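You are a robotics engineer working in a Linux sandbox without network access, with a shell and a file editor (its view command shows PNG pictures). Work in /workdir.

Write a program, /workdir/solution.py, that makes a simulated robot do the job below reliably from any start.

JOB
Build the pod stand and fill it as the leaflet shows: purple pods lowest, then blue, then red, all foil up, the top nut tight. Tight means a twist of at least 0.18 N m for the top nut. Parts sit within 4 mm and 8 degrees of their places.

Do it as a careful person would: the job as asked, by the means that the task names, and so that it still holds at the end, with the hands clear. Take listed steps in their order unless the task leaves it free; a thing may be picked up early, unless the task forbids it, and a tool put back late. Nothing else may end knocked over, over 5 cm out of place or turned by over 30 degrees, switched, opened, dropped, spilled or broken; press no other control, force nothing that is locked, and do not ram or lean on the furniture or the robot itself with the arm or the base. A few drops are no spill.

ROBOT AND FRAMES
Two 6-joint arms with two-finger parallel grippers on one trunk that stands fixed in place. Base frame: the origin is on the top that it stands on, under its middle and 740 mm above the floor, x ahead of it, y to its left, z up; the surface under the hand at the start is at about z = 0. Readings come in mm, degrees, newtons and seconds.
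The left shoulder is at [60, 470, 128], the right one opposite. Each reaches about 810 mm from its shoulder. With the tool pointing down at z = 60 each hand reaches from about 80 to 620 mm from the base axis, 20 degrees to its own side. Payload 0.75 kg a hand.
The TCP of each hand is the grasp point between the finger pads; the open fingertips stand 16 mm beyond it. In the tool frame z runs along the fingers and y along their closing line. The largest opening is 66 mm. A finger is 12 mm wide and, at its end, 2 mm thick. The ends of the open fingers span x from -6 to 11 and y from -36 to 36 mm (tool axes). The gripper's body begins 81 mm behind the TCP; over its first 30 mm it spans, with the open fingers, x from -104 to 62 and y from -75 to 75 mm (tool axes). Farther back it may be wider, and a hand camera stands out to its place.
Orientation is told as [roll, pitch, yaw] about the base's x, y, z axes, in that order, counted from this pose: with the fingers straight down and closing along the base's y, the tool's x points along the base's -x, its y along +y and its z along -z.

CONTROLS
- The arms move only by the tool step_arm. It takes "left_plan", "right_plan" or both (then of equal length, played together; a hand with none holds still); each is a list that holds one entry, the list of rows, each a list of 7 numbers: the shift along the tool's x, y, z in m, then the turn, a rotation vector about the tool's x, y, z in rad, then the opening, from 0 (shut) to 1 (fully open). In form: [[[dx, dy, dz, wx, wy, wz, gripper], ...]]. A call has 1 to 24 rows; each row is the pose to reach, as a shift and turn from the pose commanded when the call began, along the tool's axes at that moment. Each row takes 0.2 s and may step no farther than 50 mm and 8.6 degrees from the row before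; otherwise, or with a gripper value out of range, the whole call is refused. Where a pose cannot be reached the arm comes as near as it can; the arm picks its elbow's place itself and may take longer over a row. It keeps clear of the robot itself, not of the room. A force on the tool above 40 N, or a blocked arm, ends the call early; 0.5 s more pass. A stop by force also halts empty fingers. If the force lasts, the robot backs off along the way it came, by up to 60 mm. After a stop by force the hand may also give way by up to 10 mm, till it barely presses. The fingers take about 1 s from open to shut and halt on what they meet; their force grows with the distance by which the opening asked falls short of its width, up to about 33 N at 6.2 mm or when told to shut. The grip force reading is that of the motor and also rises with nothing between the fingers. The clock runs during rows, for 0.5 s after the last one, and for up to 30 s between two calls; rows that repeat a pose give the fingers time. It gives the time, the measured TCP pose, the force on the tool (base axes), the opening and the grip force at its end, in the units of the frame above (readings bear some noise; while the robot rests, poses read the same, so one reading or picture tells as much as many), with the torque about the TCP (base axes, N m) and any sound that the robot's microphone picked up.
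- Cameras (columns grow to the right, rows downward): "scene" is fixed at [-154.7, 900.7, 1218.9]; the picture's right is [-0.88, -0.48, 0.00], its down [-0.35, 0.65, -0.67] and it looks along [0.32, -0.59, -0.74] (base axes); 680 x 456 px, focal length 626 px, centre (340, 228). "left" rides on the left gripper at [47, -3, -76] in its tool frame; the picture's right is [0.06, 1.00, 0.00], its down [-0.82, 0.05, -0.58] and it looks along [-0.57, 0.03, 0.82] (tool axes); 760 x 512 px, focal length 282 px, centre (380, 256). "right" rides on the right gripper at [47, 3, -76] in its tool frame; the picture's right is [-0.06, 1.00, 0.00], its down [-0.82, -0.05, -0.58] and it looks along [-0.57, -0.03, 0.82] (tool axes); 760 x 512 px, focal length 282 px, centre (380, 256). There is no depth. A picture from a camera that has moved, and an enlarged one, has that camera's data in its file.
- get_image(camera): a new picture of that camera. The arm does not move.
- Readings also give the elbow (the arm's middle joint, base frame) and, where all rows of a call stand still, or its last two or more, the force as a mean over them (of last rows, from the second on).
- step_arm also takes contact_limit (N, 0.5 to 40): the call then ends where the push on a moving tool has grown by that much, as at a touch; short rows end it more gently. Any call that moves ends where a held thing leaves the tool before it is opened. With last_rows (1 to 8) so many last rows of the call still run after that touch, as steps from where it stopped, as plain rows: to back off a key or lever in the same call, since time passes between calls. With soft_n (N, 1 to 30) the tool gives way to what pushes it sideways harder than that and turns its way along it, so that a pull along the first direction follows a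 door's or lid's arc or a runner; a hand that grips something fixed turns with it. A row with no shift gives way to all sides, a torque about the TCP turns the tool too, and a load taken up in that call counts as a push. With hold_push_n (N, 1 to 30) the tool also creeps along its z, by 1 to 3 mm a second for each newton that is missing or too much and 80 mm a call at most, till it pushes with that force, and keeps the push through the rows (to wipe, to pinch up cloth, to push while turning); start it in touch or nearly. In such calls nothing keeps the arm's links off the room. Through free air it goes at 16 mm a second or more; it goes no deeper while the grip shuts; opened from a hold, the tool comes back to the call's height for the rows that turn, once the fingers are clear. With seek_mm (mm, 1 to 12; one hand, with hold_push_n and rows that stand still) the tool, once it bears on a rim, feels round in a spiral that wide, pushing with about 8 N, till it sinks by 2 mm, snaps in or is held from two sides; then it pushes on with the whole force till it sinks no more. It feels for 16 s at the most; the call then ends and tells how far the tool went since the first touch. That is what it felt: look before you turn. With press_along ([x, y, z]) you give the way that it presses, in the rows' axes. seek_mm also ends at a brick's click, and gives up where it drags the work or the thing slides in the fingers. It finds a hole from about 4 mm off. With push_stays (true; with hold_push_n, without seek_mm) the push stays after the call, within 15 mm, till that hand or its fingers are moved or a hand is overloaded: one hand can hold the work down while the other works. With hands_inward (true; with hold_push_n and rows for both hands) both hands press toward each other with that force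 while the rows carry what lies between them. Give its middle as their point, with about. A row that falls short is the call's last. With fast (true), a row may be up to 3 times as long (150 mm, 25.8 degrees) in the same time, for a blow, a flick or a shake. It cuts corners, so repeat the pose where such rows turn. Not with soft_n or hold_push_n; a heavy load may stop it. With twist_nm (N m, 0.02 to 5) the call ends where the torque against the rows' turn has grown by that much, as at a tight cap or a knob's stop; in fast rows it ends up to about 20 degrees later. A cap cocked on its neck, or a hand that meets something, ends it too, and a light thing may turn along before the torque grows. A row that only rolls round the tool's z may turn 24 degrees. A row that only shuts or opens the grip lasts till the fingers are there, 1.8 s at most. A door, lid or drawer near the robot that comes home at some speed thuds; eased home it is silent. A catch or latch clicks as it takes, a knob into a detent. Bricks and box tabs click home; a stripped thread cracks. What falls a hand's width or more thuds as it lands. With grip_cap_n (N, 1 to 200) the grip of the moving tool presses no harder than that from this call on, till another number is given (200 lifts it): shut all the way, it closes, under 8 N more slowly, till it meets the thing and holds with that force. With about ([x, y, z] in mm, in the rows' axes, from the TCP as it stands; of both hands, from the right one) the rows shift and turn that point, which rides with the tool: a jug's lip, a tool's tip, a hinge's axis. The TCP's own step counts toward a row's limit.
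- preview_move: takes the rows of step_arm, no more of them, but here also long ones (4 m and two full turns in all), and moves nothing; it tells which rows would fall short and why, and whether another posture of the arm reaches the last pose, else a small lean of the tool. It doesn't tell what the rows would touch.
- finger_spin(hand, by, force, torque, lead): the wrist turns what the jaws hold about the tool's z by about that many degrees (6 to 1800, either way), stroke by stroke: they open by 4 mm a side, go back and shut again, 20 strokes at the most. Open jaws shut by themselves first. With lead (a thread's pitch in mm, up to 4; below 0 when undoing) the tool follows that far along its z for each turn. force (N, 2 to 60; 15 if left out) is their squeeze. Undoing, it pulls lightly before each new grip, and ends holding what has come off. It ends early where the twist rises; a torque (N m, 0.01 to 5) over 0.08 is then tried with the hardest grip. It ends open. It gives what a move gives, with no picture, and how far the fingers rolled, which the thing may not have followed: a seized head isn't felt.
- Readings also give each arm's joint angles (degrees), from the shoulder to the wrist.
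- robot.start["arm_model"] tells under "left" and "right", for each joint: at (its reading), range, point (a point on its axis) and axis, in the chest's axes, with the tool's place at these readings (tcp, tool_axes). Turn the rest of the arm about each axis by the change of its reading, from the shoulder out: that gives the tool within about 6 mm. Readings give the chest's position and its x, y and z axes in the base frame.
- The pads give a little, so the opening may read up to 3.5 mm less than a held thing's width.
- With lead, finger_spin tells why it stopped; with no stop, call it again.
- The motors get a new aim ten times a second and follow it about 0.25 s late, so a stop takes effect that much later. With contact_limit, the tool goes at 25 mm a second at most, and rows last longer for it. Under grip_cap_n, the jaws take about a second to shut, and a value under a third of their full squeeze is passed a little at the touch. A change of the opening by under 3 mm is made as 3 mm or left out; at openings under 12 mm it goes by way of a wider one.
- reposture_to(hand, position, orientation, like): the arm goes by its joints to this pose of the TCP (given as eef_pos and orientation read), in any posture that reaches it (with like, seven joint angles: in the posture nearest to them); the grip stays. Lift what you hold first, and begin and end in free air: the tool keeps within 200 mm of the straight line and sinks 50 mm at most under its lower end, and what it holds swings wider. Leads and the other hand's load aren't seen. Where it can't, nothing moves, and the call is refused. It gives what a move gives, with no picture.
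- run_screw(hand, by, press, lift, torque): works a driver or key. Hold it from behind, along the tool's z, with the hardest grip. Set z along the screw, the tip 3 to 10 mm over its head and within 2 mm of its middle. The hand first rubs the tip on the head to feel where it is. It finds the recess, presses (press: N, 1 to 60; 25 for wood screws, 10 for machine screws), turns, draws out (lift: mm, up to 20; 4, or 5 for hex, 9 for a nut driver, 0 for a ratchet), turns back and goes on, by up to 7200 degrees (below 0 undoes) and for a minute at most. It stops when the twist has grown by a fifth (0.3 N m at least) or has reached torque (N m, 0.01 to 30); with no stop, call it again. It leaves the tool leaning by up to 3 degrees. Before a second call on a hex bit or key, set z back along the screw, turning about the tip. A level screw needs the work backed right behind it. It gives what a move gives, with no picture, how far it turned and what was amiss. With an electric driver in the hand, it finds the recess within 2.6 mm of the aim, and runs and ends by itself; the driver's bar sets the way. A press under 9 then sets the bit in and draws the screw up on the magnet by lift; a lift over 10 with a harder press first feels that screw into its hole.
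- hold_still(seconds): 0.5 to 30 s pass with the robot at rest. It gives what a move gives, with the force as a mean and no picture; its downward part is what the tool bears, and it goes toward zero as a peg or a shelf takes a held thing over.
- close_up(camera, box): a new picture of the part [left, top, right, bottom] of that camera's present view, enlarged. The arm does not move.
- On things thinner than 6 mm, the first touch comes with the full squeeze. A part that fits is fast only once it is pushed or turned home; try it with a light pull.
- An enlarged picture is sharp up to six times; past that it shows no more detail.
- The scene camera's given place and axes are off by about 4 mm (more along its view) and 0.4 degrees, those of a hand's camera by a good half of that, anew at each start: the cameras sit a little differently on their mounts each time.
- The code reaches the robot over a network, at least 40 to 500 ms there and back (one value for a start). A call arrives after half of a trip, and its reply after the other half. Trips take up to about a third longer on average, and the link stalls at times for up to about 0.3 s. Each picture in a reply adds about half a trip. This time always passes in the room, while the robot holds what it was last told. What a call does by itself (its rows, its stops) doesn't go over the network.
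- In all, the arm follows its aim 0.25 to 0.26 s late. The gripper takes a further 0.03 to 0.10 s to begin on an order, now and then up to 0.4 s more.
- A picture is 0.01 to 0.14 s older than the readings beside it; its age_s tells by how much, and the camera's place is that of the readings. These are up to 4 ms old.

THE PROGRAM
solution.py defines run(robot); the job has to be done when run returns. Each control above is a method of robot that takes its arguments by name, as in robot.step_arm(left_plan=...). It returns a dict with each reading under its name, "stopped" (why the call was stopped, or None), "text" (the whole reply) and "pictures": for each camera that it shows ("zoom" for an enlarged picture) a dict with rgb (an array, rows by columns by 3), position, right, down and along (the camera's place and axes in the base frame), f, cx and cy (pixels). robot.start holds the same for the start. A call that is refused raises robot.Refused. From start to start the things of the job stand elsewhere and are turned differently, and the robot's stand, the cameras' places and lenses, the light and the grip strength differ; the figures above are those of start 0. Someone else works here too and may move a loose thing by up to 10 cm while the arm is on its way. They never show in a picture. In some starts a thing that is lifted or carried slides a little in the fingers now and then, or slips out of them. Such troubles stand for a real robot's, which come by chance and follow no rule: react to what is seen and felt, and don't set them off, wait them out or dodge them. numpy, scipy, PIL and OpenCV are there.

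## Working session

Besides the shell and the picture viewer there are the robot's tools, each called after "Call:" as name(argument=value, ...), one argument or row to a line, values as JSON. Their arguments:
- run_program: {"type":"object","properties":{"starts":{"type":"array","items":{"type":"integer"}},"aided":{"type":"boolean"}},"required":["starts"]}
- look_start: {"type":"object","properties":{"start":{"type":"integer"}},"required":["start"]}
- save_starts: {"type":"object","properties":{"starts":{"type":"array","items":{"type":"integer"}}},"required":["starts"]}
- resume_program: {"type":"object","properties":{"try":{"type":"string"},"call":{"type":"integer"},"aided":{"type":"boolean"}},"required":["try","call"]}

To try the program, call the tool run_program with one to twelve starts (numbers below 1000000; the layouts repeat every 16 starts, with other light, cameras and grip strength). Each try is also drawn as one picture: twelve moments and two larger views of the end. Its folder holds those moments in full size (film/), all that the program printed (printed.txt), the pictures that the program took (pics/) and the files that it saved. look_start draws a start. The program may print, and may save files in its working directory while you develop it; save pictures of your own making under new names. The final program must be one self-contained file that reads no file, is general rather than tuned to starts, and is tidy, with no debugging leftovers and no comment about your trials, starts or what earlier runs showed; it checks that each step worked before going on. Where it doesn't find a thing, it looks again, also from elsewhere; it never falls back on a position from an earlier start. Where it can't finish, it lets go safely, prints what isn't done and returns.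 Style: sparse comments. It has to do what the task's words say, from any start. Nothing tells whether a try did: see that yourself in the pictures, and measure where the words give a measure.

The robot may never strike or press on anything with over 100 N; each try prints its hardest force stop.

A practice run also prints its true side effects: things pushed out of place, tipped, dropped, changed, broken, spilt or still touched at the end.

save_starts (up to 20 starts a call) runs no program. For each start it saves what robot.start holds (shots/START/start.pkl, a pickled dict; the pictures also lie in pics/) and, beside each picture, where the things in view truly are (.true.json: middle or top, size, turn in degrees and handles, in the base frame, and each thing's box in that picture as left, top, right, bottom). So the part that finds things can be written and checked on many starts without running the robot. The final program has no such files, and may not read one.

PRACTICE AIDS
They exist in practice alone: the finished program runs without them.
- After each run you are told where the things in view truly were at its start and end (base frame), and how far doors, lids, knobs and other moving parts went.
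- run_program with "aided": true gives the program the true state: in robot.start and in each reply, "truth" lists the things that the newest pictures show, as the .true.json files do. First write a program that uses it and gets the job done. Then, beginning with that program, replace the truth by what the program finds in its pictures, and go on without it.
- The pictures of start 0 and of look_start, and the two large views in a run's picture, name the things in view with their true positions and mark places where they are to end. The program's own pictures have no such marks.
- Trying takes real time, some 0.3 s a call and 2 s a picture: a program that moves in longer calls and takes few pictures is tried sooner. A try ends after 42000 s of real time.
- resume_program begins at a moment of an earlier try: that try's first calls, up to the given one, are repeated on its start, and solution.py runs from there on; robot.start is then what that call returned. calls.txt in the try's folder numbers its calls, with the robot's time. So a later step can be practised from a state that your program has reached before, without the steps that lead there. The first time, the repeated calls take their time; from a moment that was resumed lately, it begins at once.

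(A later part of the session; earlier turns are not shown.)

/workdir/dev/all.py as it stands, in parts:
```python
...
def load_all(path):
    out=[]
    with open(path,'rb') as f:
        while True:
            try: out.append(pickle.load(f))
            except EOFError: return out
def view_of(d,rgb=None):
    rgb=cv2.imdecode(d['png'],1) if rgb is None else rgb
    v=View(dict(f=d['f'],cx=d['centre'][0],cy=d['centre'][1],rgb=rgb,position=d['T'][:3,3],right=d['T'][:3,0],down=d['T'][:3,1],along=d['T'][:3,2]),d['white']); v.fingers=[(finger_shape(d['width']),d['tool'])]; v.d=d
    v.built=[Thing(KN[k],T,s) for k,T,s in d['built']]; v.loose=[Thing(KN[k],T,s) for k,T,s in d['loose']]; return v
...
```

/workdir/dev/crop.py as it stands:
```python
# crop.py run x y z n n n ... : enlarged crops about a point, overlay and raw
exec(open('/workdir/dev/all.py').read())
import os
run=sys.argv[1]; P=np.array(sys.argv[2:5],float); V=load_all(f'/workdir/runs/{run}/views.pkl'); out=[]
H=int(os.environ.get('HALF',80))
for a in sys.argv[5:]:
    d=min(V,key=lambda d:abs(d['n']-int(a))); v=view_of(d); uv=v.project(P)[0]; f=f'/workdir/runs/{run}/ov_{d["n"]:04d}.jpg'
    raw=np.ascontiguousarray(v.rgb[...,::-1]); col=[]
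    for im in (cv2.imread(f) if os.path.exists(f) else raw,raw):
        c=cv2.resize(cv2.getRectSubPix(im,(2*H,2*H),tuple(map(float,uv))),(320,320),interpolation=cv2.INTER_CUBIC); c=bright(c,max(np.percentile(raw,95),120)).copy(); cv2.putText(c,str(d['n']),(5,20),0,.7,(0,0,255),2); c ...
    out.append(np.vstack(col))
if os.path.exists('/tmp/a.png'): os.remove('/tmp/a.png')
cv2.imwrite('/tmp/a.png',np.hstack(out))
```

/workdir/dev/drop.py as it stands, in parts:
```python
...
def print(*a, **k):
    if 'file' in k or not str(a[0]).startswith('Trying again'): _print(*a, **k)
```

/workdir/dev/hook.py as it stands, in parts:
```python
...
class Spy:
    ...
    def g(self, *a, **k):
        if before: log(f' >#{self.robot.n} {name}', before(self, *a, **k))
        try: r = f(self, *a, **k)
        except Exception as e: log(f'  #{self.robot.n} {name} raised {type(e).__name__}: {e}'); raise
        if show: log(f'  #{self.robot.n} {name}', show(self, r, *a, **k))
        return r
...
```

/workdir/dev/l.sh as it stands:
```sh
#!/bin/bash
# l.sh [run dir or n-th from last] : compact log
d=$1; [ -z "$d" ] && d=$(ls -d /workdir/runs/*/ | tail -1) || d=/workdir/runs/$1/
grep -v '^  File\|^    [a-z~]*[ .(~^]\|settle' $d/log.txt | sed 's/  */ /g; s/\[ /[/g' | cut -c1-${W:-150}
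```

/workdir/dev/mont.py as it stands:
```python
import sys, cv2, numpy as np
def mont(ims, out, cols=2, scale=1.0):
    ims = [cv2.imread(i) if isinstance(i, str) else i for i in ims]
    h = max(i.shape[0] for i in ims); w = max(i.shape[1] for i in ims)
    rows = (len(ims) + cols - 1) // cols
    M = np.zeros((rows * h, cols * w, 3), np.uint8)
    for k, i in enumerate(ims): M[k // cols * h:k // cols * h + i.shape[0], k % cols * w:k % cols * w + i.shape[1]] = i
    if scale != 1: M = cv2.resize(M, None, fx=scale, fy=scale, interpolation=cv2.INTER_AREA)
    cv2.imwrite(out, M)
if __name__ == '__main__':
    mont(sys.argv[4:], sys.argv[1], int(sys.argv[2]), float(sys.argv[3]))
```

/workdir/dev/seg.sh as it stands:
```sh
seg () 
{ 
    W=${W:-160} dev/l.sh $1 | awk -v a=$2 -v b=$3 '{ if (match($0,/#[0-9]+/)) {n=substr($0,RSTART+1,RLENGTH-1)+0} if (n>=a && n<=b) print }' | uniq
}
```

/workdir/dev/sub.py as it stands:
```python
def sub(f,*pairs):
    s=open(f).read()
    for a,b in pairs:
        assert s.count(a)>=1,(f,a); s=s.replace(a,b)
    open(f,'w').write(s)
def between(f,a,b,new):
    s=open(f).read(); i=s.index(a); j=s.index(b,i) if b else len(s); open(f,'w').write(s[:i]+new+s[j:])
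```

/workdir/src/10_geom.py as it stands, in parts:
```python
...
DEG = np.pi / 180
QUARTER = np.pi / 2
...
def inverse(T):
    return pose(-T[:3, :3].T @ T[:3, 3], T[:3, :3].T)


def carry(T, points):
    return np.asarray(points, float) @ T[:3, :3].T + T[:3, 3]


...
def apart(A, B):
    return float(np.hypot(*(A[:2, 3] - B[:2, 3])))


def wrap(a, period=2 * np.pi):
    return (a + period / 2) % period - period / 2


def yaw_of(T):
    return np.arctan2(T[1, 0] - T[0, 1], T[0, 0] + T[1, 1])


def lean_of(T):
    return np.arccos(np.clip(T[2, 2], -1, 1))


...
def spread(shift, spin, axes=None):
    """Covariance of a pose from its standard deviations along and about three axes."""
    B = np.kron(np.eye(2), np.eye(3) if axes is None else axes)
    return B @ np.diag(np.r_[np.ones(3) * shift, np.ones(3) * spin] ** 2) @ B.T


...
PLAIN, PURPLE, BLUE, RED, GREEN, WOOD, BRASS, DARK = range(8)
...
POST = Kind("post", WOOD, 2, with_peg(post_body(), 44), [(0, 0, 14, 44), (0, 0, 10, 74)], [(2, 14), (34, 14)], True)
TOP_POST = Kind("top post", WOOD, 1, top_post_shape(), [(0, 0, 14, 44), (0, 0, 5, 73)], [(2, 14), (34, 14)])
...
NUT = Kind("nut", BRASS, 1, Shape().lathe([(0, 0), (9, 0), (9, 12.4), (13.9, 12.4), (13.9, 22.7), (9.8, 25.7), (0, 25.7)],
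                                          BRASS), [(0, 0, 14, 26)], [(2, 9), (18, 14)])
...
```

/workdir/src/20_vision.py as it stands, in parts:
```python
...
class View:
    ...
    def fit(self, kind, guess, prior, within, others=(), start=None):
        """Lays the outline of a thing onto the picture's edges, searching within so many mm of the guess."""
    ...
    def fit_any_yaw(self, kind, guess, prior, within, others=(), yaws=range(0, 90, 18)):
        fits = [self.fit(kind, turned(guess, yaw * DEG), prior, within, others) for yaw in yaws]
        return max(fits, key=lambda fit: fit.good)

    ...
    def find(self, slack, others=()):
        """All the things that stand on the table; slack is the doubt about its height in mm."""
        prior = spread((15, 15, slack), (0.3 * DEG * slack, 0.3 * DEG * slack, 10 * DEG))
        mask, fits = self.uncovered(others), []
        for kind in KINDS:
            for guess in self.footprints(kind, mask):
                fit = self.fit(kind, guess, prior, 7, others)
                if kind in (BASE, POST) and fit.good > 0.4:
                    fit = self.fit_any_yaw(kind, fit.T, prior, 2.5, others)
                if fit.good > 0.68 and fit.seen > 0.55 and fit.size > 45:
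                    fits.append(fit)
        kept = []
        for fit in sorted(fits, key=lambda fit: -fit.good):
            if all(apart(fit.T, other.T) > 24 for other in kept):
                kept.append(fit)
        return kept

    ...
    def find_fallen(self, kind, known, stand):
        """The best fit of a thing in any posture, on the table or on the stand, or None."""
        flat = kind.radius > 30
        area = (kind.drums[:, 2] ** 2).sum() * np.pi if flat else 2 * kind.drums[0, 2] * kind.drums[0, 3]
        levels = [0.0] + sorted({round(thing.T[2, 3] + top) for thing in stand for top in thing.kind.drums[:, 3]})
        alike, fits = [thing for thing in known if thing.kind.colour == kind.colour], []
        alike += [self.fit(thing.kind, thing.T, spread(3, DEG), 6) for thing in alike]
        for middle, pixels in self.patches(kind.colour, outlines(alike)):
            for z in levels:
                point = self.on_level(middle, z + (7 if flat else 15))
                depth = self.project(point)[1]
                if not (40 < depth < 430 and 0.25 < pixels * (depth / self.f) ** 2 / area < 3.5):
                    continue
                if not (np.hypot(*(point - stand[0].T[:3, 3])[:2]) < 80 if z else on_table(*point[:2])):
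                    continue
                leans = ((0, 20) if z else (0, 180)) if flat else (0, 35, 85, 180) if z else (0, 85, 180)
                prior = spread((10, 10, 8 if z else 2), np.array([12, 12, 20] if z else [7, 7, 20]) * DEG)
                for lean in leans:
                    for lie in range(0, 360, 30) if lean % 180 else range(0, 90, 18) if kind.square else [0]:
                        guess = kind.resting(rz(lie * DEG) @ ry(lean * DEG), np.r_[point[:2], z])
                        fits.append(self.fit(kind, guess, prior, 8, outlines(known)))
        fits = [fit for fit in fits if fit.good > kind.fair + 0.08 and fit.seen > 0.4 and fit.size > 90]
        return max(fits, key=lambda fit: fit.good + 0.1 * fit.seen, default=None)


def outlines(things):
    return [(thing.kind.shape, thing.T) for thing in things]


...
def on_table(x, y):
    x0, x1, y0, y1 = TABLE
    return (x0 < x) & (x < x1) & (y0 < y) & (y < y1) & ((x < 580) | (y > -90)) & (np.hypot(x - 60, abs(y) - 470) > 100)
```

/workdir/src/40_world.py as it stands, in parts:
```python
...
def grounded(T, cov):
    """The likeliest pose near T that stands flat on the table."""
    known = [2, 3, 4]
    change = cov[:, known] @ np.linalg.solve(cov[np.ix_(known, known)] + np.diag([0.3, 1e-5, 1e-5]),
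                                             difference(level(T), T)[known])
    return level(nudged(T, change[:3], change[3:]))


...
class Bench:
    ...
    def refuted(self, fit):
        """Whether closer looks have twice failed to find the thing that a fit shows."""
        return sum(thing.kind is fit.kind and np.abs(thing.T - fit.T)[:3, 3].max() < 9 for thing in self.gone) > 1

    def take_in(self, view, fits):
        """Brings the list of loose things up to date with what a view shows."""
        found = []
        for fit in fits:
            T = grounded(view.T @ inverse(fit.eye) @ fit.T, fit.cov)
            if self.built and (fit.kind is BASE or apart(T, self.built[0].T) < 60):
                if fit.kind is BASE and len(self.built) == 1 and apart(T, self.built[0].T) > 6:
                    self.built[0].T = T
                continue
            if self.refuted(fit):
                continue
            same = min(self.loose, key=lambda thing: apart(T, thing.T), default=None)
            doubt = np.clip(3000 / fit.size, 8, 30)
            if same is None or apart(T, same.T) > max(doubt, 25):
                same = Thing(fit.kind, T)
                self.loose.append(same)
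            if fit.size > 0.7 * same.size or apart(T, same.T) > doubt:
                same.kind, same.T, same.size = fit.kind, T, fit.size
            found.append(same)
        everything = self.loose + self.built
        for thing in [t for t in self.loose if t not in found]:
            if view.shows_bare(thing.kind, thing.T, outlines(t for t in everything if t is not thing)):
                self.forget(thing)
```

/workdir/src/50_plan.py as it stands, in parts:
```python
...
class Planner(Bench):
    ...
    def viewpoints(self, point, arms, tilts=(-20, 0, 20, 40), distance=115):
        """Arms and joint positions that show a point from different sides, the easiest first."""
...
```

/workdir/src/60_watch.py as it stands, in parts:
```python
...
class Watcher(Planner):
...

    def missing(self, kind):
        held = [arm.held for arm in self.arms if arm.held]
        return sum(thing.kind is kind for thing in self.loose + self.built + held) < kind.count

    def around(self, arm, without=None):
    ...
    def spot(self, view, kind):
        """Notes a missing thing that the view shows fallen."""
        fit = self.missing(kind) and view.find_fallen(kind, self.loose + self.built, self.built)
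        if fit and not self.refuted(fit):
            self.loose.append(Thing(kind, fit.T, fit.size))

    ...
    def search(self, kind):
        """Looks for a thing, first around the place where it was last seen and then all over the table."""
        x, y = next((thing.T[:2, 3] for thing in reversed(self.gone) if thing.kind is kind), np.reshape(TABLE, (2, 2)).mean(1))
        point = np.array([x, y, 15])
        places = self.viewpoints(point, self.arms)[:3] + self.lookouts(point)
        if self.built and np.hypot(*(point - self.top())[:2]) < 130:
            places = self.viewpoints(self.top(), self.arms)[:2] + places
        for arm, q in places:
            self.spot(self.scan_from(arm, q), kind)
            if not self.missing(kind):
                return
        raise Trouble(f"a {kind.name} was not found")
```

```bash
cd /workdir && . dev/seg.sh; seg 045_start32 150 185 | cut -c1-150; echo ...; seg 045_start32 305 365 | cut -c1-150 | grep -v judge; python - <<'EOF'
exec(open('/workdir/dev/all.py').read())
last=None
for d in load_all('/workdir/runs/045_start32/views.pkl'):
    s=[(k,T[:2,3].round().tolist(),round(sz)) for k,T,sz in d['loose'] if 'post' in k]
    if s!=last: print(d['n'],d['caller'][:3],s)
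    last=s
EOF
```

```text
 fit#150 sight_held purple pod good 0.88 seen 1.00 size 489 d [-0.2 0.5 0.9 1. 0. 0. ]
 fit#150 sight_stand stand good 0.79 seen 0.67 size 2578 d [0.2 0.4 1.5 -0.3 0.2 0.2]
 #153 touch [0. 0.9 1.3 0.1 0.1 0.2] w 37.2 gf 6.1 F [0.8 1.1 2.6] M [-10. 4. -5.]
 #154 touch [0.1 0.7 0.6 0.1 0.1 0.2] w 37.2 gf 5.6 F [1.4 1.5 2.3] M [-16. 4. -6.]
 fit#155 sight_held purple pod good 0.84 seen 0.74 size 362 d [-0. -0.8 0.4 -0.6 0.1 -0. ]
 fit#155 sight_held purple pod good 0.85 seen 0.74 size 362 d [-0. -0.8 0.3 -0.6 0.1 -0. ]
 #156 set_fingers w 47.2 gf 0.1 F [-0.7 -0.8 1.6] M [5. -11. 1.]
 #159 set_fingers w 66.0 gf 0.1 F [-1.8 0. -3.8] M [5. -11. 4.]
 fit#160 sight_stand stand good 0.75 seen 0.75 size 2191 d [0.7 0.1 1.4 -0.3 0.3 0. ]
 fit#160 judge purple pod good 0.93 seen 0.70 size 237 d [0. 0.2 -1.4 -0.3 -0.3 0. ]
 fit#160 judge purple pod good 1.00 seen 0.42 size 215 d [-0. 0.2 -0.2 -0.1 0.3 -0. ]
 fit#160 judge purple pod good 0.91 seen 0.71 size 265 d [0. 0.3 -0.5 0. 0.7 -0. ]
 fit#160 judge purple pod good 0.83 seen 0.69 size 175 d [0.3 -0.3 0.3 -1.1 -0.1 0. ]
 fit#160 judge purple pod good 0.83 seen 0.70 size 178 d [0.3 -0.6 0.5 -1.3 -0.1 0. ]
== #160 t 322.6 cpu 83 built 6 loose 15 
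 >#160 search post
== #163 t 332.2 cpu 84 built 6 loose 15 
 >#163 take post [496.8 64.9 0. ] lean 0 left tilt 19 heading -43 cost 0.2
 fit#166 sight post good 0.91 seen 1.00 size 564 d [-0. 0. 0.6 0.1 0.1 0.1]
 fit#168 sight post good 0.96 seen 1.00 size 742 d [-0.5 0.4 0.8 0.1 0.2 -0.2]
 #172 set_fingers w 26.4 gf 33.0 F [2.8 -2.9 0.5] M [9. 8. 1.]
 #173 take True w 26.4 q [-42.7 39.2 59.5 -1.4 60.7 0.2]
== #173 t 350.4 cpu 87 built 6 loose 14 post held
 fit#177 sight_held post good 0.95 seen 0.97 size 814 d [-0.3 0.3 1.3 -0.1 0.1 1.8]
 fit#177 sight_stand stand good 0.71 seen 0.64 size 2126 d [0. 2.2 0.8 -0.1 0.2 -0.1]
 #180 rub r 1.5 [0.1 -0.2 -6. -0.1 0. -0.1] w 26.4 gf 33.2 F [4.5 -8.8 -0.7] M [4. 0. 8.]
 #181 touch [0.3 -0.3 7.5 -0.5 -0.4 0.2] w 26.4 gf 33.3 F [-1.3 3.2 9.8] M [19. 19. 2.]
 #182 rub r 1 [0.8 -0.9 1.2 -0.3 -0.2 0.2] w 26.6 gf 32.9 F [0.9 -2.5 5. ] M [18. 10. 3.]
 #183 touch [0.5 -0.3 1.4 -0.2 0.1 -0.1] w 26.6 gf 33.2 F [-3.1 3.8 -1.1] M [-10. -11. 6.]
 #184 touch [0.3 -0.4 1.3 -0.2 -0.1 -0.2] w 26.6 gf 32.7 F [2. -2.2 2.7] M [-1. 0. -6.]
 #185 touch [0.3 -0.4 1.2 -0.2 -0.1 -0.2] w 26.6 gf 33.2 F [2. -1.9 1.8] M [-4. -6. -3.]
...
 #305 set_fingers w 47.2 gf 0.1 F [-1.9 -2.4 1.5] M [7. 2. -10.]
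 #308 set_fingers w 66.0 gf 0.0 F [0.9 3.1 -2.2] M [-9. 1. 9.]
 fit#309 sight_stand stand good 0.82 seen 0.88 size 2150 d [0. 0.3 0.9 -0.3 0.1 0.1]
== #309 t 619.0 cpu 126 built 12 loose 9 
 >#309 search post
 fallen#312 post None
 fallen#315 post None
 fallen#319 post None
 fallen#324 post None
 fallen#328 post (array([671.8, 427.6, 13.3]), 86, np.float64(0.7), np.float64(0.81))
== #328 t 676.2 cpu 138 built 12 loose 10 
 >#328 shift post [671.8 427.6 13.3] lean 86
 >#328 forget post [671.8 427.6 13.3] lean 86['shift', 'fetch', 'advance']
 #328 shift raised Trouble: the post cannot be reached
TROUBLE #328 the post cannot be reached
 >#328 inspect 
 fallen#331 post None
 fit#331 sight_stand stand good 0.70 seen 1.00 size 2036 d [0.5 1.9 0.9 0.3 -0. 0.1]
 #331 review []
 #331 inspect built 12
== #331 t 686.5 cpu 141 built 12 loose 9 
 >#331 search post
 fallen#333 post None
 fallen#335 post None
 fallen#337 post None
 fallen#339 post None
 fallen#341 post (array([667.5, 493.9, 13.6]), 91, np.float64(0.69), np.float64(0.68))
== #341 t 713.5 cpu 149 built 12 loose 10 
 >#341 shift post [667.5 493.9 13.6] lean 91
 >#341 forget post [667.5 493.9 13.6] lean 91['shift', 'fetch', 'advance']
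 #341 shift raised Trouble: the post cannot be reached
TROUBLE #341 the post cannot be reached
 >#341 inspect 
 fallen#343 post None
 fit#343 sight_stand stand good 0.71 seen 1.00 size 2029 d [0.1 0.1 0.9 0.2 -0.1 -0. ]
 #343 review []
 #343 inspect built 12
== #343 t 719.9 cpu 153 built 12 loose 9 
 >#343 search post
 fallen#346 post None
 fallen#351 post None
 fallen#354 post None
 fallen#356 post None
 fallen#358 post None
 fallen#360 post None
 fallen#362 post None
 fallen#364 post None
5 ['survey', 'begin', 'advance'] []
51 ['scan', 'scan_from', 'take'] [('top post', [445.0, 71.0], 289), ('post', [496.0, 63.0], 223), ('post', [384.0, -189.0], 223)]
53 ['take', 'fetch', 'advance'] [('top post', [445.0, 71.0], 289), ('top post', [495.0, 62.0], 258), ('post', [384.0, -189.0], 223)]
166 ['scan', 'scan_from', 'take'] [('top post', [445.0, 72.0], 292), ('post', [497.0, 65.0], 379), ('post', [382.0, -189.0], 252)]
168 ['take', 'fetch', 'advance'] [('top post', [444.0, 72.0], 407), ('post', [496.0, 64.0], 564), ('post', [382.0, -189.0], 252)]
177 ['line_up', 'insert', 'advance'] [('top post', [444.0, 72.0], 407), ('post', [382.0, -189.0], 252)]
191 ['insert', 'advance', 'advance'] [('top post', [444.0, 72.0], 407), ('post', [382.0, -189.0], 252), ('post', [339.0, 22.0], 742)]
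194 ['scan', 'scan_from', 'take'] [('top post', [444.0, 72.0], 407), ('post', [382.0, -189.0], 252)]
269 ['take', 'fetch', 'advance'] [('top post', [444.0, 72.0], 407), ('top post', [383.0, -188.0], 273)]
331 ['scan', 'scan_from', 'inspect'] [('top post', [443.0, 72.0], 369), ('top post', [383.0, -188.0], 273)]
341 ['scan', 'scan_from', 'search'] [('top post', [444.0, 72.0], 303), ('top post', [383.0, -188.0], 273)]
346 ['scan', 'scan_from', 'search'] [('top post', [445.0, 73.0], 254), ('top post', [383.0, -188.0], 273)]
360 ['scan', 'scan_from', 'search'] [('top post', [444.0, 73.0], 306), ('top post', [383.0, -188.0], 273)]
366 ['scan', 'scan_from', 'search'] [('top post', [444.0, 73.0], 264), ('top post', [383.0, -188.0], 273)]
368 ['scan', 'scan_from', 'search'] [('top post', [445.0, 72.0], 212), ('top post', [383.0, -188.0], 273)]
370 ['scan', 'scan_from', 'search'] [('top post', [444.0, 72.0], 205), ('top post', [383.0, -188.0], 273)]
372 ['scan', 'scan_from', 'search'] [('top post', [445.0, 71.0], 248), ('top post', [383.0, -188.0], 273)]
379 ['scan', 'scan_from', 'search'] [('top post', [444.0, 71.0], 317), ('top post', [383.0, -188.0], 273)]
383 ['scan', 'scan_from', 'take'] [('top post', [444.0, 71.0], 317), ('post', [381.0, -190.0], 381)]
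385 ['take', 'fetch', 'advance'] [('top post', [444.0, 71.0], 317), ('post', [382.0, -189.0], 520)]
392 ['line_up', 'insert', 'advance'] [('top post', [444.0, 71.0], 317)]
407 ['insert', 'advance', 'advance'] [('top post', [444.0, 71.0], 317), ('post', [338.0, 21.0], 769)]
410 ['scan', 'scan_from', 'take'] [('top post', [444.0, 71.0], 317)]
434 ['scan', 'scan_from', 'look_under'] [('top post', [445.0, 71.0], 279)]
436 ['scan', 'scan_from', 'take'] [('top post', [444.0, 73.0], 210)]
506 ['take', 'fetch', 'advance'] [('top post', [445.0, 70.0], 279)]
529 ['take', 'fetch', 'advance'] [('top post', [442.0, 72.0], 460)]
537 ['show_socket', 'insert', 'advance'] []
551 ['insert', 'advance', 'advance'] [('top post', [338.0, 22.0], 628)]
553 ['scan', 'scan_from', 'fetch'] []
```

```bash
cd /workdir && cat > dev/pp.py <<'EOF'
# post vs top post discrimination in scans
exec(open('/workdir/dev/all.py').read())
ims=[]
for run in sys.argv[1:]:
    V=load_all(f'/workdir/runs/{run}/views.pkl'); ref=None
    for d in V:
        if d['caller'][0]!='scan': continue
        v=view_of(d)
        if ref is None: ref=[t for t in v.loose if t.kind.colour==WOOD]
        for t in ref:
            if not any(apart(t.T,o.T)<10 for o in v.loose): continue
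            prior=spread((15,15,3),(.9*DEG,.9*DEG,10*DEG))
            a=v.fit(POST,t.T,prior,7); a=v.fit_any_yaw(POST,a.T,prior,2.5); b=v.fit(TOP_POST,t.T,prior,7)
            if max(a.good,b.good)>.68 and a.seen>.55:
                right,wrong=(a,b) if t.kind is POST else (b,a)
                print(run,d['n'],t.kind.name,f'right {right.good:.2f} wrong {wrong.good:.2f} seen {right.seen:.2f} size {right.size:.0f}','<<<' if wrong.good>right.good else '')
EOF
python dev/pp.py 045_start32 045_start33 045_start30 > /tmp/pp.txt; wc -l /tmp/pp.txt; grep '<<<' /tmp/pp.txt; rm -f /tmp/a.png;  HALF=50 python dev/crop.py 045_start32 383 -188 40 267 346 351 383; grep 'start32 \(267\|346\|351\|383\|51\) ' /tmp/pp.txt
```

```text
71 /tmp/pp.txt
045_start32 383 top post right 0.94 wrong 0.60 seen 1.00 size 175 
045_start32 383 post right 0.94 wrong 0.57 seen 1.00 size 520 
```

View /tmp/a.png

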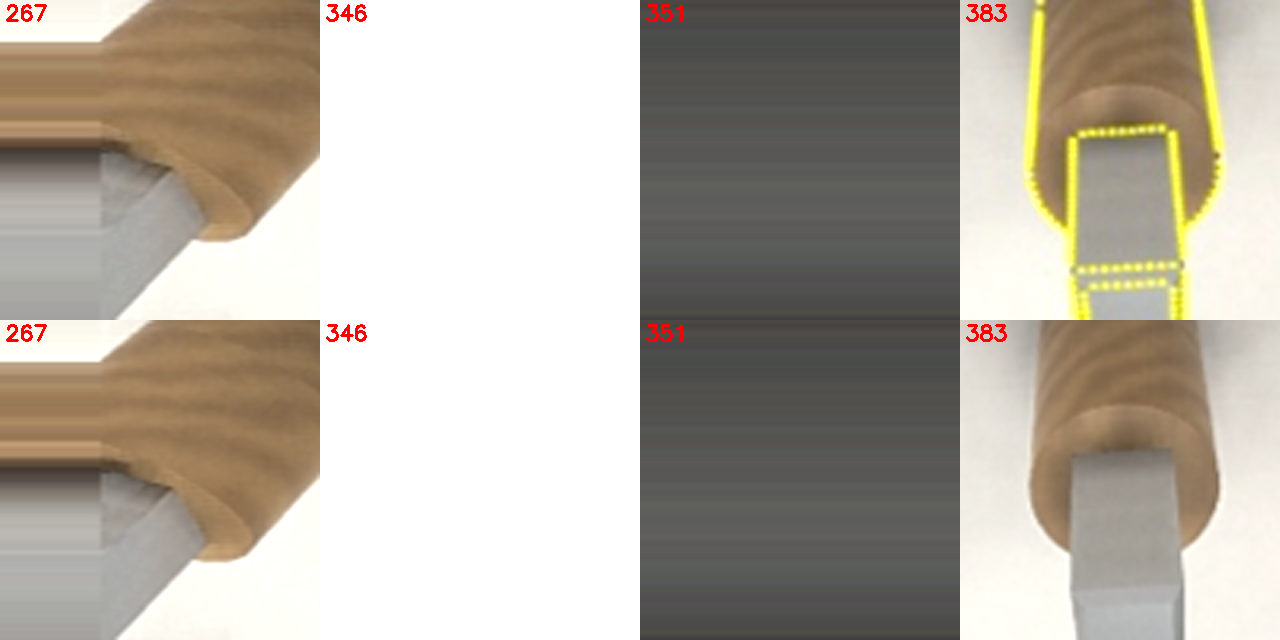

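```bash
cd /workdir && python - <<'EOF'
exec(open('dev/sub.py').read())
sub('src/40_world.py', ('''            if fit.size > 0.7 * same.size or apart(T, same.T) > doubt:
''','''            if (fit.kind is same.kind or fit.seen > 0.9) and (fit.size > 0.7 * same.size or apart(T, same.T) > doubt):
'''))
sub('src/20_vision.py', ('''    return (x0 < x) & (x < x1) & (y0 < y) & (y < y1) & ((x < 580) | (y > -90)) & (np.hypot(x - 60, abs(y) - 470) > 100)
''','''    leaflet, boxes, feet = (x > 580) & (y < -90), (x > 650) & (y > 90), np.hypot(x - 60, abs(y) - 470) < 100
    return (x0 < x) & (x < x1) & (y0 < y) & (y < y1) & ~(leaflet | boxes | feet)
'''))
sub('src/60_watch.py', ('''    def missing(self, kind):
        held = [arm.held for arm in self.arms if arm.held]
        return sum(thing.kind is kind for thing in self.loose + self.built + held) < kind.count
''','''    def surplus(self, kind):
        held = [arm.held for arm in self.arms if arm.held]
        return sum(thing.kind is kind for thing in self.loose + self.built + held) - kind.count

    def missing(self, kind):
        return self.surplus(kind) < 0
'''),
('''        for arm, q in places:
            self.spot(''','''        for thing in self.loose:
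            if thing.kind.colour == kind.colour and self.surplus(thing.kind) > 0:
                places = self.viewpoints(carry(thing.T, thing.kind.core), self.arms)[:2] + places
        for arm, q in places:
            self.spot('''))
EOF
. dev/seg.sh; seg 045_start31 536 602 | cut -c1-150 | grep -v judge;  seg 045_start31 424 434 | cut -c1-250 | grep -v judge; seg 045_start35 668 702 | cut -c1-150 | grep -v 'judge\|fit#'
```

```text
 #536 set_fingers w 0.0 gf 21.3 F [0.1 -0.7 -1.2] M [1. 9. 8.]
 >#536 forget nut [330. -95. 55.4] lean 0['free', 'recover', 'build']
 >#536 inspect 
 fallen#539 nut None
 fit#539 sight_stand stand good 0.85 seen 0.78 size 791 d [0.3 0.3 0.9 -0.2 -0.1 2.7]
 #539 review []
 #539 inspect built 20
== #539 t 1077.8 cpu 210 built 20 loose 0 
 >#539 search nut
 fallen#541 nut None
 fallen#544 nut None
== #548 t 1096.4 cpu 212 built 20 loose 1 
 >#548 take nut [314.6 -142.2 0. ] lean 0 right tilt 26 heading 1 cost 0.8
 fit#550 sight nut good 0.42 seen 1.00 size 230 d [-1.6 0. -2.2 0. -0.1 -0. ]
 >#550 forget nut [313.6 -141.3 0. ] lean 0['take', 'fetch', 'advance']
 #550 take False w 65.7 q [65.6 7.5 112.6 -29.1 52.3 80. ]
== #550 t 1101.2 cpu 214 built 20 loose 0 
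 >#550 search nut
== #552 t 1105.3 cpu 215 built 20 loose 1 
 >#552 take nut [313.9 -142.8 0. ] lean 0 right tilt 26 heading 104 cost 0.9
 fit#554 sight nut good 0.29 seen 1.00 size 227 d [1.3 -0.9 -0.3 -0. -0. -0. ]
 >#554 forget nut [313.9 -142.8 0. ] lean 0['take', 'fetch', 'advance']
 #554 take False w 65.7 q [38.3 7.2 112.8 30.6 52.1 -84.7]
== #554 t 1110.2 cpu 216 built 20 loose 0 
 >#554 search nut
 fallen#556 nut (array([317.6, -140.1, -6.8]), 10, np.float64(1.0), np.float64(1.0))
 fallen#558 nut (array([314.6, -138.9, -5.9]), 12, np.float64(0.83), np.float64(1.0))
 fallen#560 nut (array([317.9, -142.7, -6.3]), 10, np.float64(0.79), np.float64(1.0))
== #562 t 1130.3 cpu 220 built 20 loose 1 
 >#562 take nut [314.5 -143. 0. ] lean 0 right tilt 26 heading 149 cost 2.0
 fit#564 sight nut good 0.37 seen 1.00 size 229 d [0.4 -0.6 -0.1 0. 0. -0. ]
 >#564 forget nut [315.5 -143.1 0. ] lean 0['take', 'fetch', 'advance']
 #564 take False w 65.7 q [38.1 21.3 91.8 25.2 77.5 -120.8]
== #564 t 1136.5 cpu 221 built 20 loose 0 
 >#564 search nut
 fallen#567 nut (array([313.9, -144.1, -7.2]), 5, np.float64(0.9), np.float64(1.0))
== #569 t 1148.1 cpu 223 built 20 loose 1 
 >#569 take nut [314.9 -143.2 0. ] lean 0 left tilt 33 heading -30 cost 2.5
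 fit#574 sight nut good 0.34 seen 1.00 size 248 d [-0.9 4.7 -1.2 0. 0. 0. ]
 >#574 forget nut [314.9 -143.2 0. ] lean 0['take', 'fetch', 'advance']
 #574 take False w 66.0 q [-75.7 49.1 45. 24.5 63.3 -55.6]
== #574 t 1162.3 cpu 225 built 20 loose 0 
 >#574 search nut
== #579 t 1174.8 cpu 227 built 20 loose 1 
 >#579 take nut [314.3 -142.7 0. ] lean 0 right tilt 40 heading -15 cost 3.6
 fit#582 sight nut good 0.64 seen 1.00 size 243 d [0. 1.4 -6.5 -0. 0.2 0. ]
 fit#584 sight nut good 0.35 seen 1.00 size 316 d [-0.6 -0.2 2.1 -0. -0.1 -0. ]
 >#584 forget nut [314.3 -141.3 0. ] lean 0['take', 'fetch', 'advance']
 #584 take raised Trouble: the nut is no longer there
TROUBLE #584 the nut is no longer there
 >#586 inspect 
 fallen#589 nut None
 fit#589 sight_stand stand good 0.79 seen 0.79 size 802 d [-0. 0. 0.9 -0.2 -0. -1.9]
 #589 review []
 #589 inspect built 20
== #589 t 1194.8 cpu 230 built 20 loose 0 
 >#589 search nut
== #592 t 1203.6 cpu 231 built 20 loose 1 
 >#592 take nut [314. -142.7 0. ] lean 0 right tilt 40 heading 120 cost 3.9
 fit#595 sight nut good 0.27 seen 1.00 size 236 d [0.7 0.6 -0.4 -0. 0. 0. ]
 >#595 forget nut [314. -142.7 0. ] lean 0['take', 'fetch', 'advance']
 #595 take False w 65.7 q [29.5 14.2 109.6 45.9 63.2 -115.5]
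== #595 t 1210.5 cpu 233 built 20 loose 0 
 >#595 search nut
 fallen#598 nut (array([313.1, -143.7, -7.4]), 4, np.float64(1.0), np.float64(1.0))
 fallen#600 nut (array([314.2, -140.1, 24.2]), 175, np.float64(0.74), np.float64(1.0))
== #600 t 1221.8 cpu 235 built 20 loose 1 
 >#600 shift nut [314.2 -140.1 24.2] lean 175
 >#600 take nut [314.2 -140.1 24.2] lean 175 left tilt 49 heading -15 cost 1.2
 #424 set_fingers w 47.2 gf 0.1 F [5.8 9.1 1. ] M [-10. 5. -2.]
 #427 set_fingers w 66.0 gf 0.0 F [-1.3 -1.3 -4.1] M [4. -10. 5.]
 fit#428 sight_stand stand good 0.77 seen 0.85 size 1569 d [0.5 0.6 1.6 -0.5 -0.1 -0.5]
== #428 t 821.2 cpu 170 built 17 loose 4 
 >#428 take red pod [63.1 -327.8 0. ] lean 0 right tilt 33 heading -44 cost 5.0
 fit#430 sight red pod good 0.94 seen 1.00 size 341 d [-0.2 0.2 1.9 0.3 0.3 0. ]
 !#431 step_arm None ["right hand out of reach, approached as far as the arm can: row 4 (row 4: the arm would meet the robot's body; short by 5.0 mm and 0.0 deg
 #431 take raised Interrupted: a pose is out of reach
TROUBLE #431 a pose is out of reach
 >#431 inspect 
 #669 set_fingers w 43.6 gf 0.0 F [1.1 -2.3 -0.4] M [-13. -1. 3.]
 #669 stroke -60 tq 0.33 stopped True
 #670 sight_nut 0.32
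 #672 sight_tiers [-4.7, -3.8]
 #674 set_fingers w 26.5 gf 33.5 F [-3. 3.6 -0.4] M [-8. 3. 4.]
 #676 sight_tiers [-4.4, -3.4]
 #678 sight_tiers [-4.2, -3.1]
 #680 sight_tiers [-3.0, -1.1]
 #682 set_fingers w 43.7 gf 0.1 F [-3. 4.9 -2.1] M [3. 10. 4.]
 #683 sight_tiers [-3.9, -3.4]
 #685 set_fingers w 26.7 gf 32.9 F [1. -4. -0.1] M [-18. -1. -2.]
 #687 sight_tiers [-3.8, -3.1]
 #689 sight_tiers [-3.7, -2.2]
 #691 sight_tiers [-2.6, -0.8]
 #693 set_fingers w 43.7 gf 0.1 F [-3.8 3. -1.6] M [-4. 10. 6.]
 #694 sight_tiers [-3.0, -3.3]
 #697 set_fingers w 26.7 gf 33.1 F [-2.8 2.7 -0.2] M [-10. -7. 6.]
 #699 sight_tiers [-3.0, -3.1]
 #701 sight_tiers [-2.6, -1.1]
```

```bash
cd /workdir && python - <<'EOF'
exec(open('dev/sub.py').read())
sub('src/20_vision.py', ("if fit.good > 0.68 and fit.seen > 0.55 and fit.size > 45:", "if fit.good > 0.68 and fit.seen > 0.55 and fit.size > 45 and fit.T[2, 3] > -1.5 * slack:"),
('''        fits = [fit for fit in fits if fit.good > kind.fair + 0.08 and fit.seen > 0.4 and fit.size > 90]
''','''        fits = [fit for fit in fits if fit.good > kind.fair + 0.08 and fit.seen > 0.4 and fit.size > 90 and fit.T[2, 3] > -4]
'''))
EOF
cat > /tmp/t.py <<'EOF'
exec(open('/workdir/dev/all.py').read())
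for d in load_all('/workdir/runs/045_start31/views.pkl'):
    if 539<=d['n']<=600:
        v=view_of(d); fs=[f for f in v.find(3,outlines(v.built)) if f.kind is NUT]; g=v.find_fallen(NUT,v.built,v.built)
        print(d['n'],[(f.T[:3,3].round(),round(f.good,2)) for f in fs], g and (g.T[:3,3].round(),round(lean_of(g.T)/DEG),round(g.good,2)))
# how often do true finds lie low?
import collections
Z=collections.defaultdict(list)
for run in ('045_start29','045_start33','045_start35'):
  for d in load_all(f'/workdir/runs/{run}/views.pkl'):
    if d['caller'][0]=='scan':
        v=view_of(d); prior=spread((15,15,3),(.9*DEG,.9*DEG,10*DEG))
        for t in v.loose:
            f=v.fit(t.kind,t.T,prior,7,outlines(v.built))
            if f.good>.68 and f.seen>.55 and f.size>45: Z[t.kind.name].append(f.T[2,3])
for k,z in Z.items(): print(k,len(z),np.percentile(z,[0,2,50,98,100]))
EOF
python /tmp/t.py
```

```text
539 [] None
541 [] None
544 [] None
548 [] (array([ 315., -142.,   27.]), 179, np.float64(0.78))
550 [] (array([ 316., -141.,   27.]), 180, np.float64(0.97))
552 [] (array([ 315., -143.,   25.]), 176, np.float64(0.93))
554 [] (array([ 315., -141.,   26.]), 180, np.float64(0.97))
556 [] (array([ 317., -141.,   24.]), 175, np.float64(0.78))
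558 [] (array([ 315., -140.,   24.]), 175, np.float64(0.8))
560 [] (array([ 316., -144.,   25.]), 174, np.float64(0.7))
562 [] (array([ 318., -140.,   23.]), 167, np.float64(0.61))
564 [] (array([ 313., -142.,   25.]), 179, np.float64(0.95))
567 [] (array([ 317., -141.,   24.]), 175, np.float64(0.69))
569 [] (array([ 314., -140.,   23.]), 176, np.float64(0.89))
574 [] (array([ 315., -139.,   26.]), 180, np.float64(0.93))
579 [] (array([ 315., -143.,   25.]), 175, np.float64(0.95))
582 [] (array([ 316., -142.,   27.]), 180, np.float64(0.91))
584 [] (array([ 315., -142.,   27.]), 180, np.float64(0.98))
589 [] None
592 [] (array([ 315., -143.,   25.]), 175, np.float64(0.99))
595 [] (array([ 314., -141.,   26.]), 180, np.float64(0.95))
598 [] (array([ 316., -141.,   25.]), 175, np.float64(0.73))
600 [] (array([ 314., -140.,   24.]), 175, np.float64(0.74))
purple pod 15 [-0.78 -0.67  0.35  1.61  1.68]
tier 17 [-0.7  -0.45  0.97  1.98  2.04]
nut 41 [-2.68 -2.4  -0.67  0.75  0.77]
post 19 [-4.07 -3.78  0.32  2.7   3.38]
lid 22 [-4.9  -4.8  -0.56  0.76  0.81]
red pod 65 [-3.49 -3.3  -0.15  1.63  3.83]
blue pod 50 [-1.5  -1.19  0.2   1.76  1.8 ]
top post 30 [-1.68 -1.32  0.49  1.55  1.78]
```

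```bash
cd /workdir && python - <<'EOF'
exec(open('dev/sub.py').read())
sub('src/20_vision.py', (" and fit.T[2, 3] > -1.5 * slack:", ":"))
sub('src/40_world.py', ('''            T = grounded(view.T @ inverse(fit.eye) @ fit.T, fit.cov)
''','''            seen = view.T @ inverse(fit.eye) @ fit.T
            T = grounded(seen, fit.cov)
'''), ("            if self.refuted(fit):\n                continue","            if seen[2, 3] < -4.5 or self.refuted(fit):\n                continue"))
EOF
cat > /tmp/t.py <<'EOF'
exec(open('/workdir/dev/all.py').read())
for run in sys.argv[1:]:
  print(run)
  for d in load_all(f'/workdir/runs/{run}/views.pkl'):
    if 'twist' in d['caller'] or ('look_under' in d['caller'] and len(d['built'])==21):
        tr=d['truth']; tr=tr['things'] if isinstance(tr,dict) else tr or []
        ts=sorted((t for t in tr if ('post' in t['name'] or 'tier' in t['name'] or 'nut' in t['name'] or 'base' in t['name'])),key=lambda t:t['centre'][2])
        print('  ',d['n'],d['caller'][0][:5],[(int(t['centre'][2]),wrap(t['yaw'],90)) for t in ts])
EOF
python /tmp/t.py 042_start5 044_start2 044_start4 044_start7
```

```text
042_start5
   812 twist [(23, 0.0), (67, -2.0), (81, -3.0), (125, -3.0), (139, -3.0)]
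   816 twist [(23, 0.0), (67, -2.0), (81, -3.0), (125, -3.0), (139, -3.0)]
   818 twist [(23, 0.0), (67, -2.0), (81, -3.0), (125, -2.0), (139, -2.0)]
   820 twist [(23, 0.0), (67, -2.0), (81, -3.0), (125, -1.0), (139, 0.0)]
   823 twist [(23, 0.0), (67, -2.0), (81, -3.0), (125, -3.0), (139, -2.0)]
   828 twist [(23, 0.0), (67, -2.0), (81, -3.0), (125, -3.0), (139, -2.0)]
   830 twist [(23, 0.0), (67, -2.0), (81, -3.0), (125, -2.0), (139, -2.0)]
   832 twist [(23, 0.0), (67, 0.0), (81, -1.0), (125, 0.0), (139, 0.0)]
   835 twist [(23, 0.0), (67, -1.0), (81, -2.0), (125, -2.0), (139, -2.0)]
   839 twist [(23, 0.0), (67, -1.0), (81, -2.0), (125, -2.0), (139, -2.0)]
   841 twist [(23, 0.0), (67, -1.0), (81, -2.0), (125, -2.0), (139, -2.0)]
   843 twist [(23, 0.0), (67, -1.0), (81, -2.0), (125, 0.0), (139, 0.0)]
   851 scan [(23, 0.0), (67, -1.0), (81, -2.0), (125, -2.0), (139, -2.0)]
   854 scan [(23, 0.0), (67, -1.0), (81, -2.0), (125, -2.0), (139, -2.0)]
   857 scan [(23, 0.0), (67, -1.0), (81, -2.0), (125, -2.0), (139, -2.0)]
044_start2
   723 twist [(23, 0.0), (67, -1.0), (81, -3.0), (125, -1.0), (139, -3.0)]
   754 twist [(23, 0.0), (67, 0.0), (81, -3.0), (125, 0.0), (139, -1.0)]
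   760 scan [(23, 0.0), (67, 0.0), (81, -3.0), (125, 0.0), (139, -1.0)]
   763 scan [(23, 0.0), (67, 0.0), (81, -3.0), (125, 0.0), (139, -1.0)]
   766 scan [(23, 0.0), (67, 0.0), (81, -3.0), (125, 0.0), (139, -1.0)]
044_start4
   785 twist [(23, 0.0), (67, -2.0), (81, -4.0), (125, -1.0), (139, -2.0)]
   791 scan [(23, 0.0), (67, -2.0), (81, -4.0), (125, -1.0), (139, -2.0)]
   794 scan [(23, 0.0), (67, -2.0), (81, -4.0), (125, -1.0), (139, -2.0)]
   797 scan [(23, 0.0), (67, -2.0), (81, -4.0), (125, -1.0), (139, -2.0)]
044_start7
   717 twist [(23, 2.0), (67, -2.0), (81, -4.0), (125, -2.0), (139, -2.0)]
   721 twist [(23, 2.0), (67, -2.0), (81, -4.0), (125, -2.0), (139, -2.0)]
   723 twist [(23, 2.0), (67, -2.0), (81, -3.0), (125, -1.0), (139, -2.0)]
   725 twist [(23, 2.0), (67, -2.0), (81, -3.0), (125, 0.0), (139, 0.0)]
   727 twist [(23, 2.0), (67, 0.0), (81, -1.0), (125, 3.0), (139, 2.0)]
   730 twist [(23, 2.0), (67, 0.0), (81, -1.0), (125, 0.0), (139, 0.0)]
   735 twist [(23, 2.0), (67, 0.0), (81, -1.0), (125, 1.0), (139, 1.0)]
   737 twist [(23, 2.0), (67, 1.0), (81, 0.0), (125, 2.0), (139, 2.0)]
   740 twist [(23, 2.0), (67, 1.0), (81, -1.0), (125, -1.0), (139, -2.0)]
   744 twist [(23, 2.0), (67, 1.0), (81, -1.0), (125, -1.0), (139, -2.0)]
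   746 twist [(23, 2.0), (67, 1.0), (81, 0.0), (125, 1.0), (139, 1.0)]
   754 scan [(23, 2.0), (67, 0.0), (81, -1.0), (125, -3.0), (139, -3.0)]
   757 scan [(23, 2.0), (67, 0.0), (81, -1.0), (125, -3.0), (139, -3.0)]
   760 scan [(23, 2.0), (67, 0.0), (81, -1.0), (125, -3.0), (139, -3.0)]
   763 scan [(23, 2.0), (67, 0.0), (81, -1.0), (125, -3.0), (139, -3.0)]
   1518 twist [(23, 2.0), (67, -1.0), (81, -4.0), (125, -3.0), (139, -2.0)]
   1525 twist [(23, 2.0), (67, -1.0), (81, -3.0), (125, -2.0), (139, -2.0)]
   1527 twist [(23, 2.0), (67, -1.0), (81, -3.0), (125, -2.0), (139, -1.0)]
   1529 twist [(23, 2.0), (67, 0.0), (81, -3.0), (125, 0.0), (139, 0.0)]
   1531 twist [(23, 2.0), (67, 0.0), (81, -2.0), (125, 2.0), (139, 2.0)]
   1534 twist [(23, 2.0), (67, 0.0), (81, -2.0), (125, 0.0), (139, 0.0)]
   1539 twist [(23, 2.0), (67, 0.0), (81, -2.0), (125, 0.0), (139, 0.0)]
   1541 twist [(23, 2.0), (67, 0.0), (81, -2.0), (125, 0.0), (139, 1.0)]
   1543 twist [(23, 2.0), (67, 0.0), (81, -2.0), (125, 1.0), (139, 2.0)]
   1546 twist [(23, 2.0), (67, 0.0), (81, -2.0), (125, 0.0), (139, 0.0)]
   1551 twist [(23, 2.0), (67, 0.0), (81, -2.0), (125, 0.0), (139, 0.0)]
   1553 twist [(23, 2.0), (67, 0.0), (81, -2.0), (125, 0.0), (139, 0.0)]
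   1555 twist [(23, 2.0), (67, 0.0), (81, -2.0), (125, 1.0), (139, 2.0)]
   1563 scan [(23, 2.0), (67, 0.0), (81, -2.0), (125, -1.0), (139, -1.0)]
   1566 scan [(23, 2.0), (67, 0.0), (81, -2.0), (125, -1.0), (139, -1.0)]
   1569 scan [(23, 2.0), (67, 0.0), (81, -2.0), (125, -1.0), (139, -1.0)]
```

```bash
cd /workdir && cat > /tmp/t.py <<'EOF'
exec(open('/workdir/dev/all.py').read())
for run,tr in zip(sys.argv[1::2],sys.argv[2::2]):
  V=load_all(f'/workdir/runs/{run}/views.pkl'); out=[]
  for nb in (2,8,14,21):
    d=[d for d in V if len(d['built'])==nb][-1]; B=d['built']; t=[T for k,T,s in B if k=='tier'][0]
    out.append((round(float(wrap(yaw_of(t)-yaw_of(B[0][1]),QUARTER)/DEG),1),round(float(wrap(yaw_of(t),QUARTER)/DEG),1)))
  print(run,'true',tr,out)
EOF
python /tmp/t.py 045_start29 0 045_start30 -1 045_start31 -1 045_start32 -1 045_start33 2 045_start34 0 045_start35 1 045_start36 1 044_start7 2 044_start2 0 044_start4 0 044_start9 0
```

```text
045_start29 true 0 [(0.5, 0.3), (0.3, -0.1), (0.3, -0.4), (0.9, 1.1)]
045_start30 true -1 [(0.0, -0.9), (-0.1, -2.0), (-0.6, -1.9), (2.6, 2.4)]
045_start31 true -1 [(-0.2, -0.4), (-0.5, -0.5), (-1.4, -0.9), (0.9, 0.9)]
045_start32 true -1 [(0.2, 0.3), (0.0, -0.4), (-0.6, -0.7), (2.8, 2.7)]
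045_start33 true 2 [(0.5, 1.0), (0.5, 2.2), (-0.3, 2.3), (0.0, 3.2)]
045_start34 true 0 [(-0.1, 0.7), (-0.2, 0.8), (-1.0, 0.4), (0.9, 1.4)]
045_start35 true 1 [(-0.4, 0.0), (-0.4, 0.8), (0.4, 1.0), (1.6, 1.5)]
045_start36 true 1 [(0.7, 1.6), (0.6, 1.2), (0.1, 0.9), (1.6, -1.9)]
044_start7 true 2 [(0.1, 0.5), (-0.2, 1.6), (-3.5, 1.7), (-0.4, -0.3)]
044_start2 true 0 [(-0.1, 0.3), (-0.2, 0.3), (-0.1, 0.6), (3.6, 4.6)]
044_start4 true 0 [(-0.6, 0.3), (-0.3, 0.5), (-0.4, -0.0), (-0.9, -1.2)]
044_start9 true 0 [(0.0, 0.3), (-0.0, 0.1), (-0.8, 0.5), (4.8, 4.7)]
```

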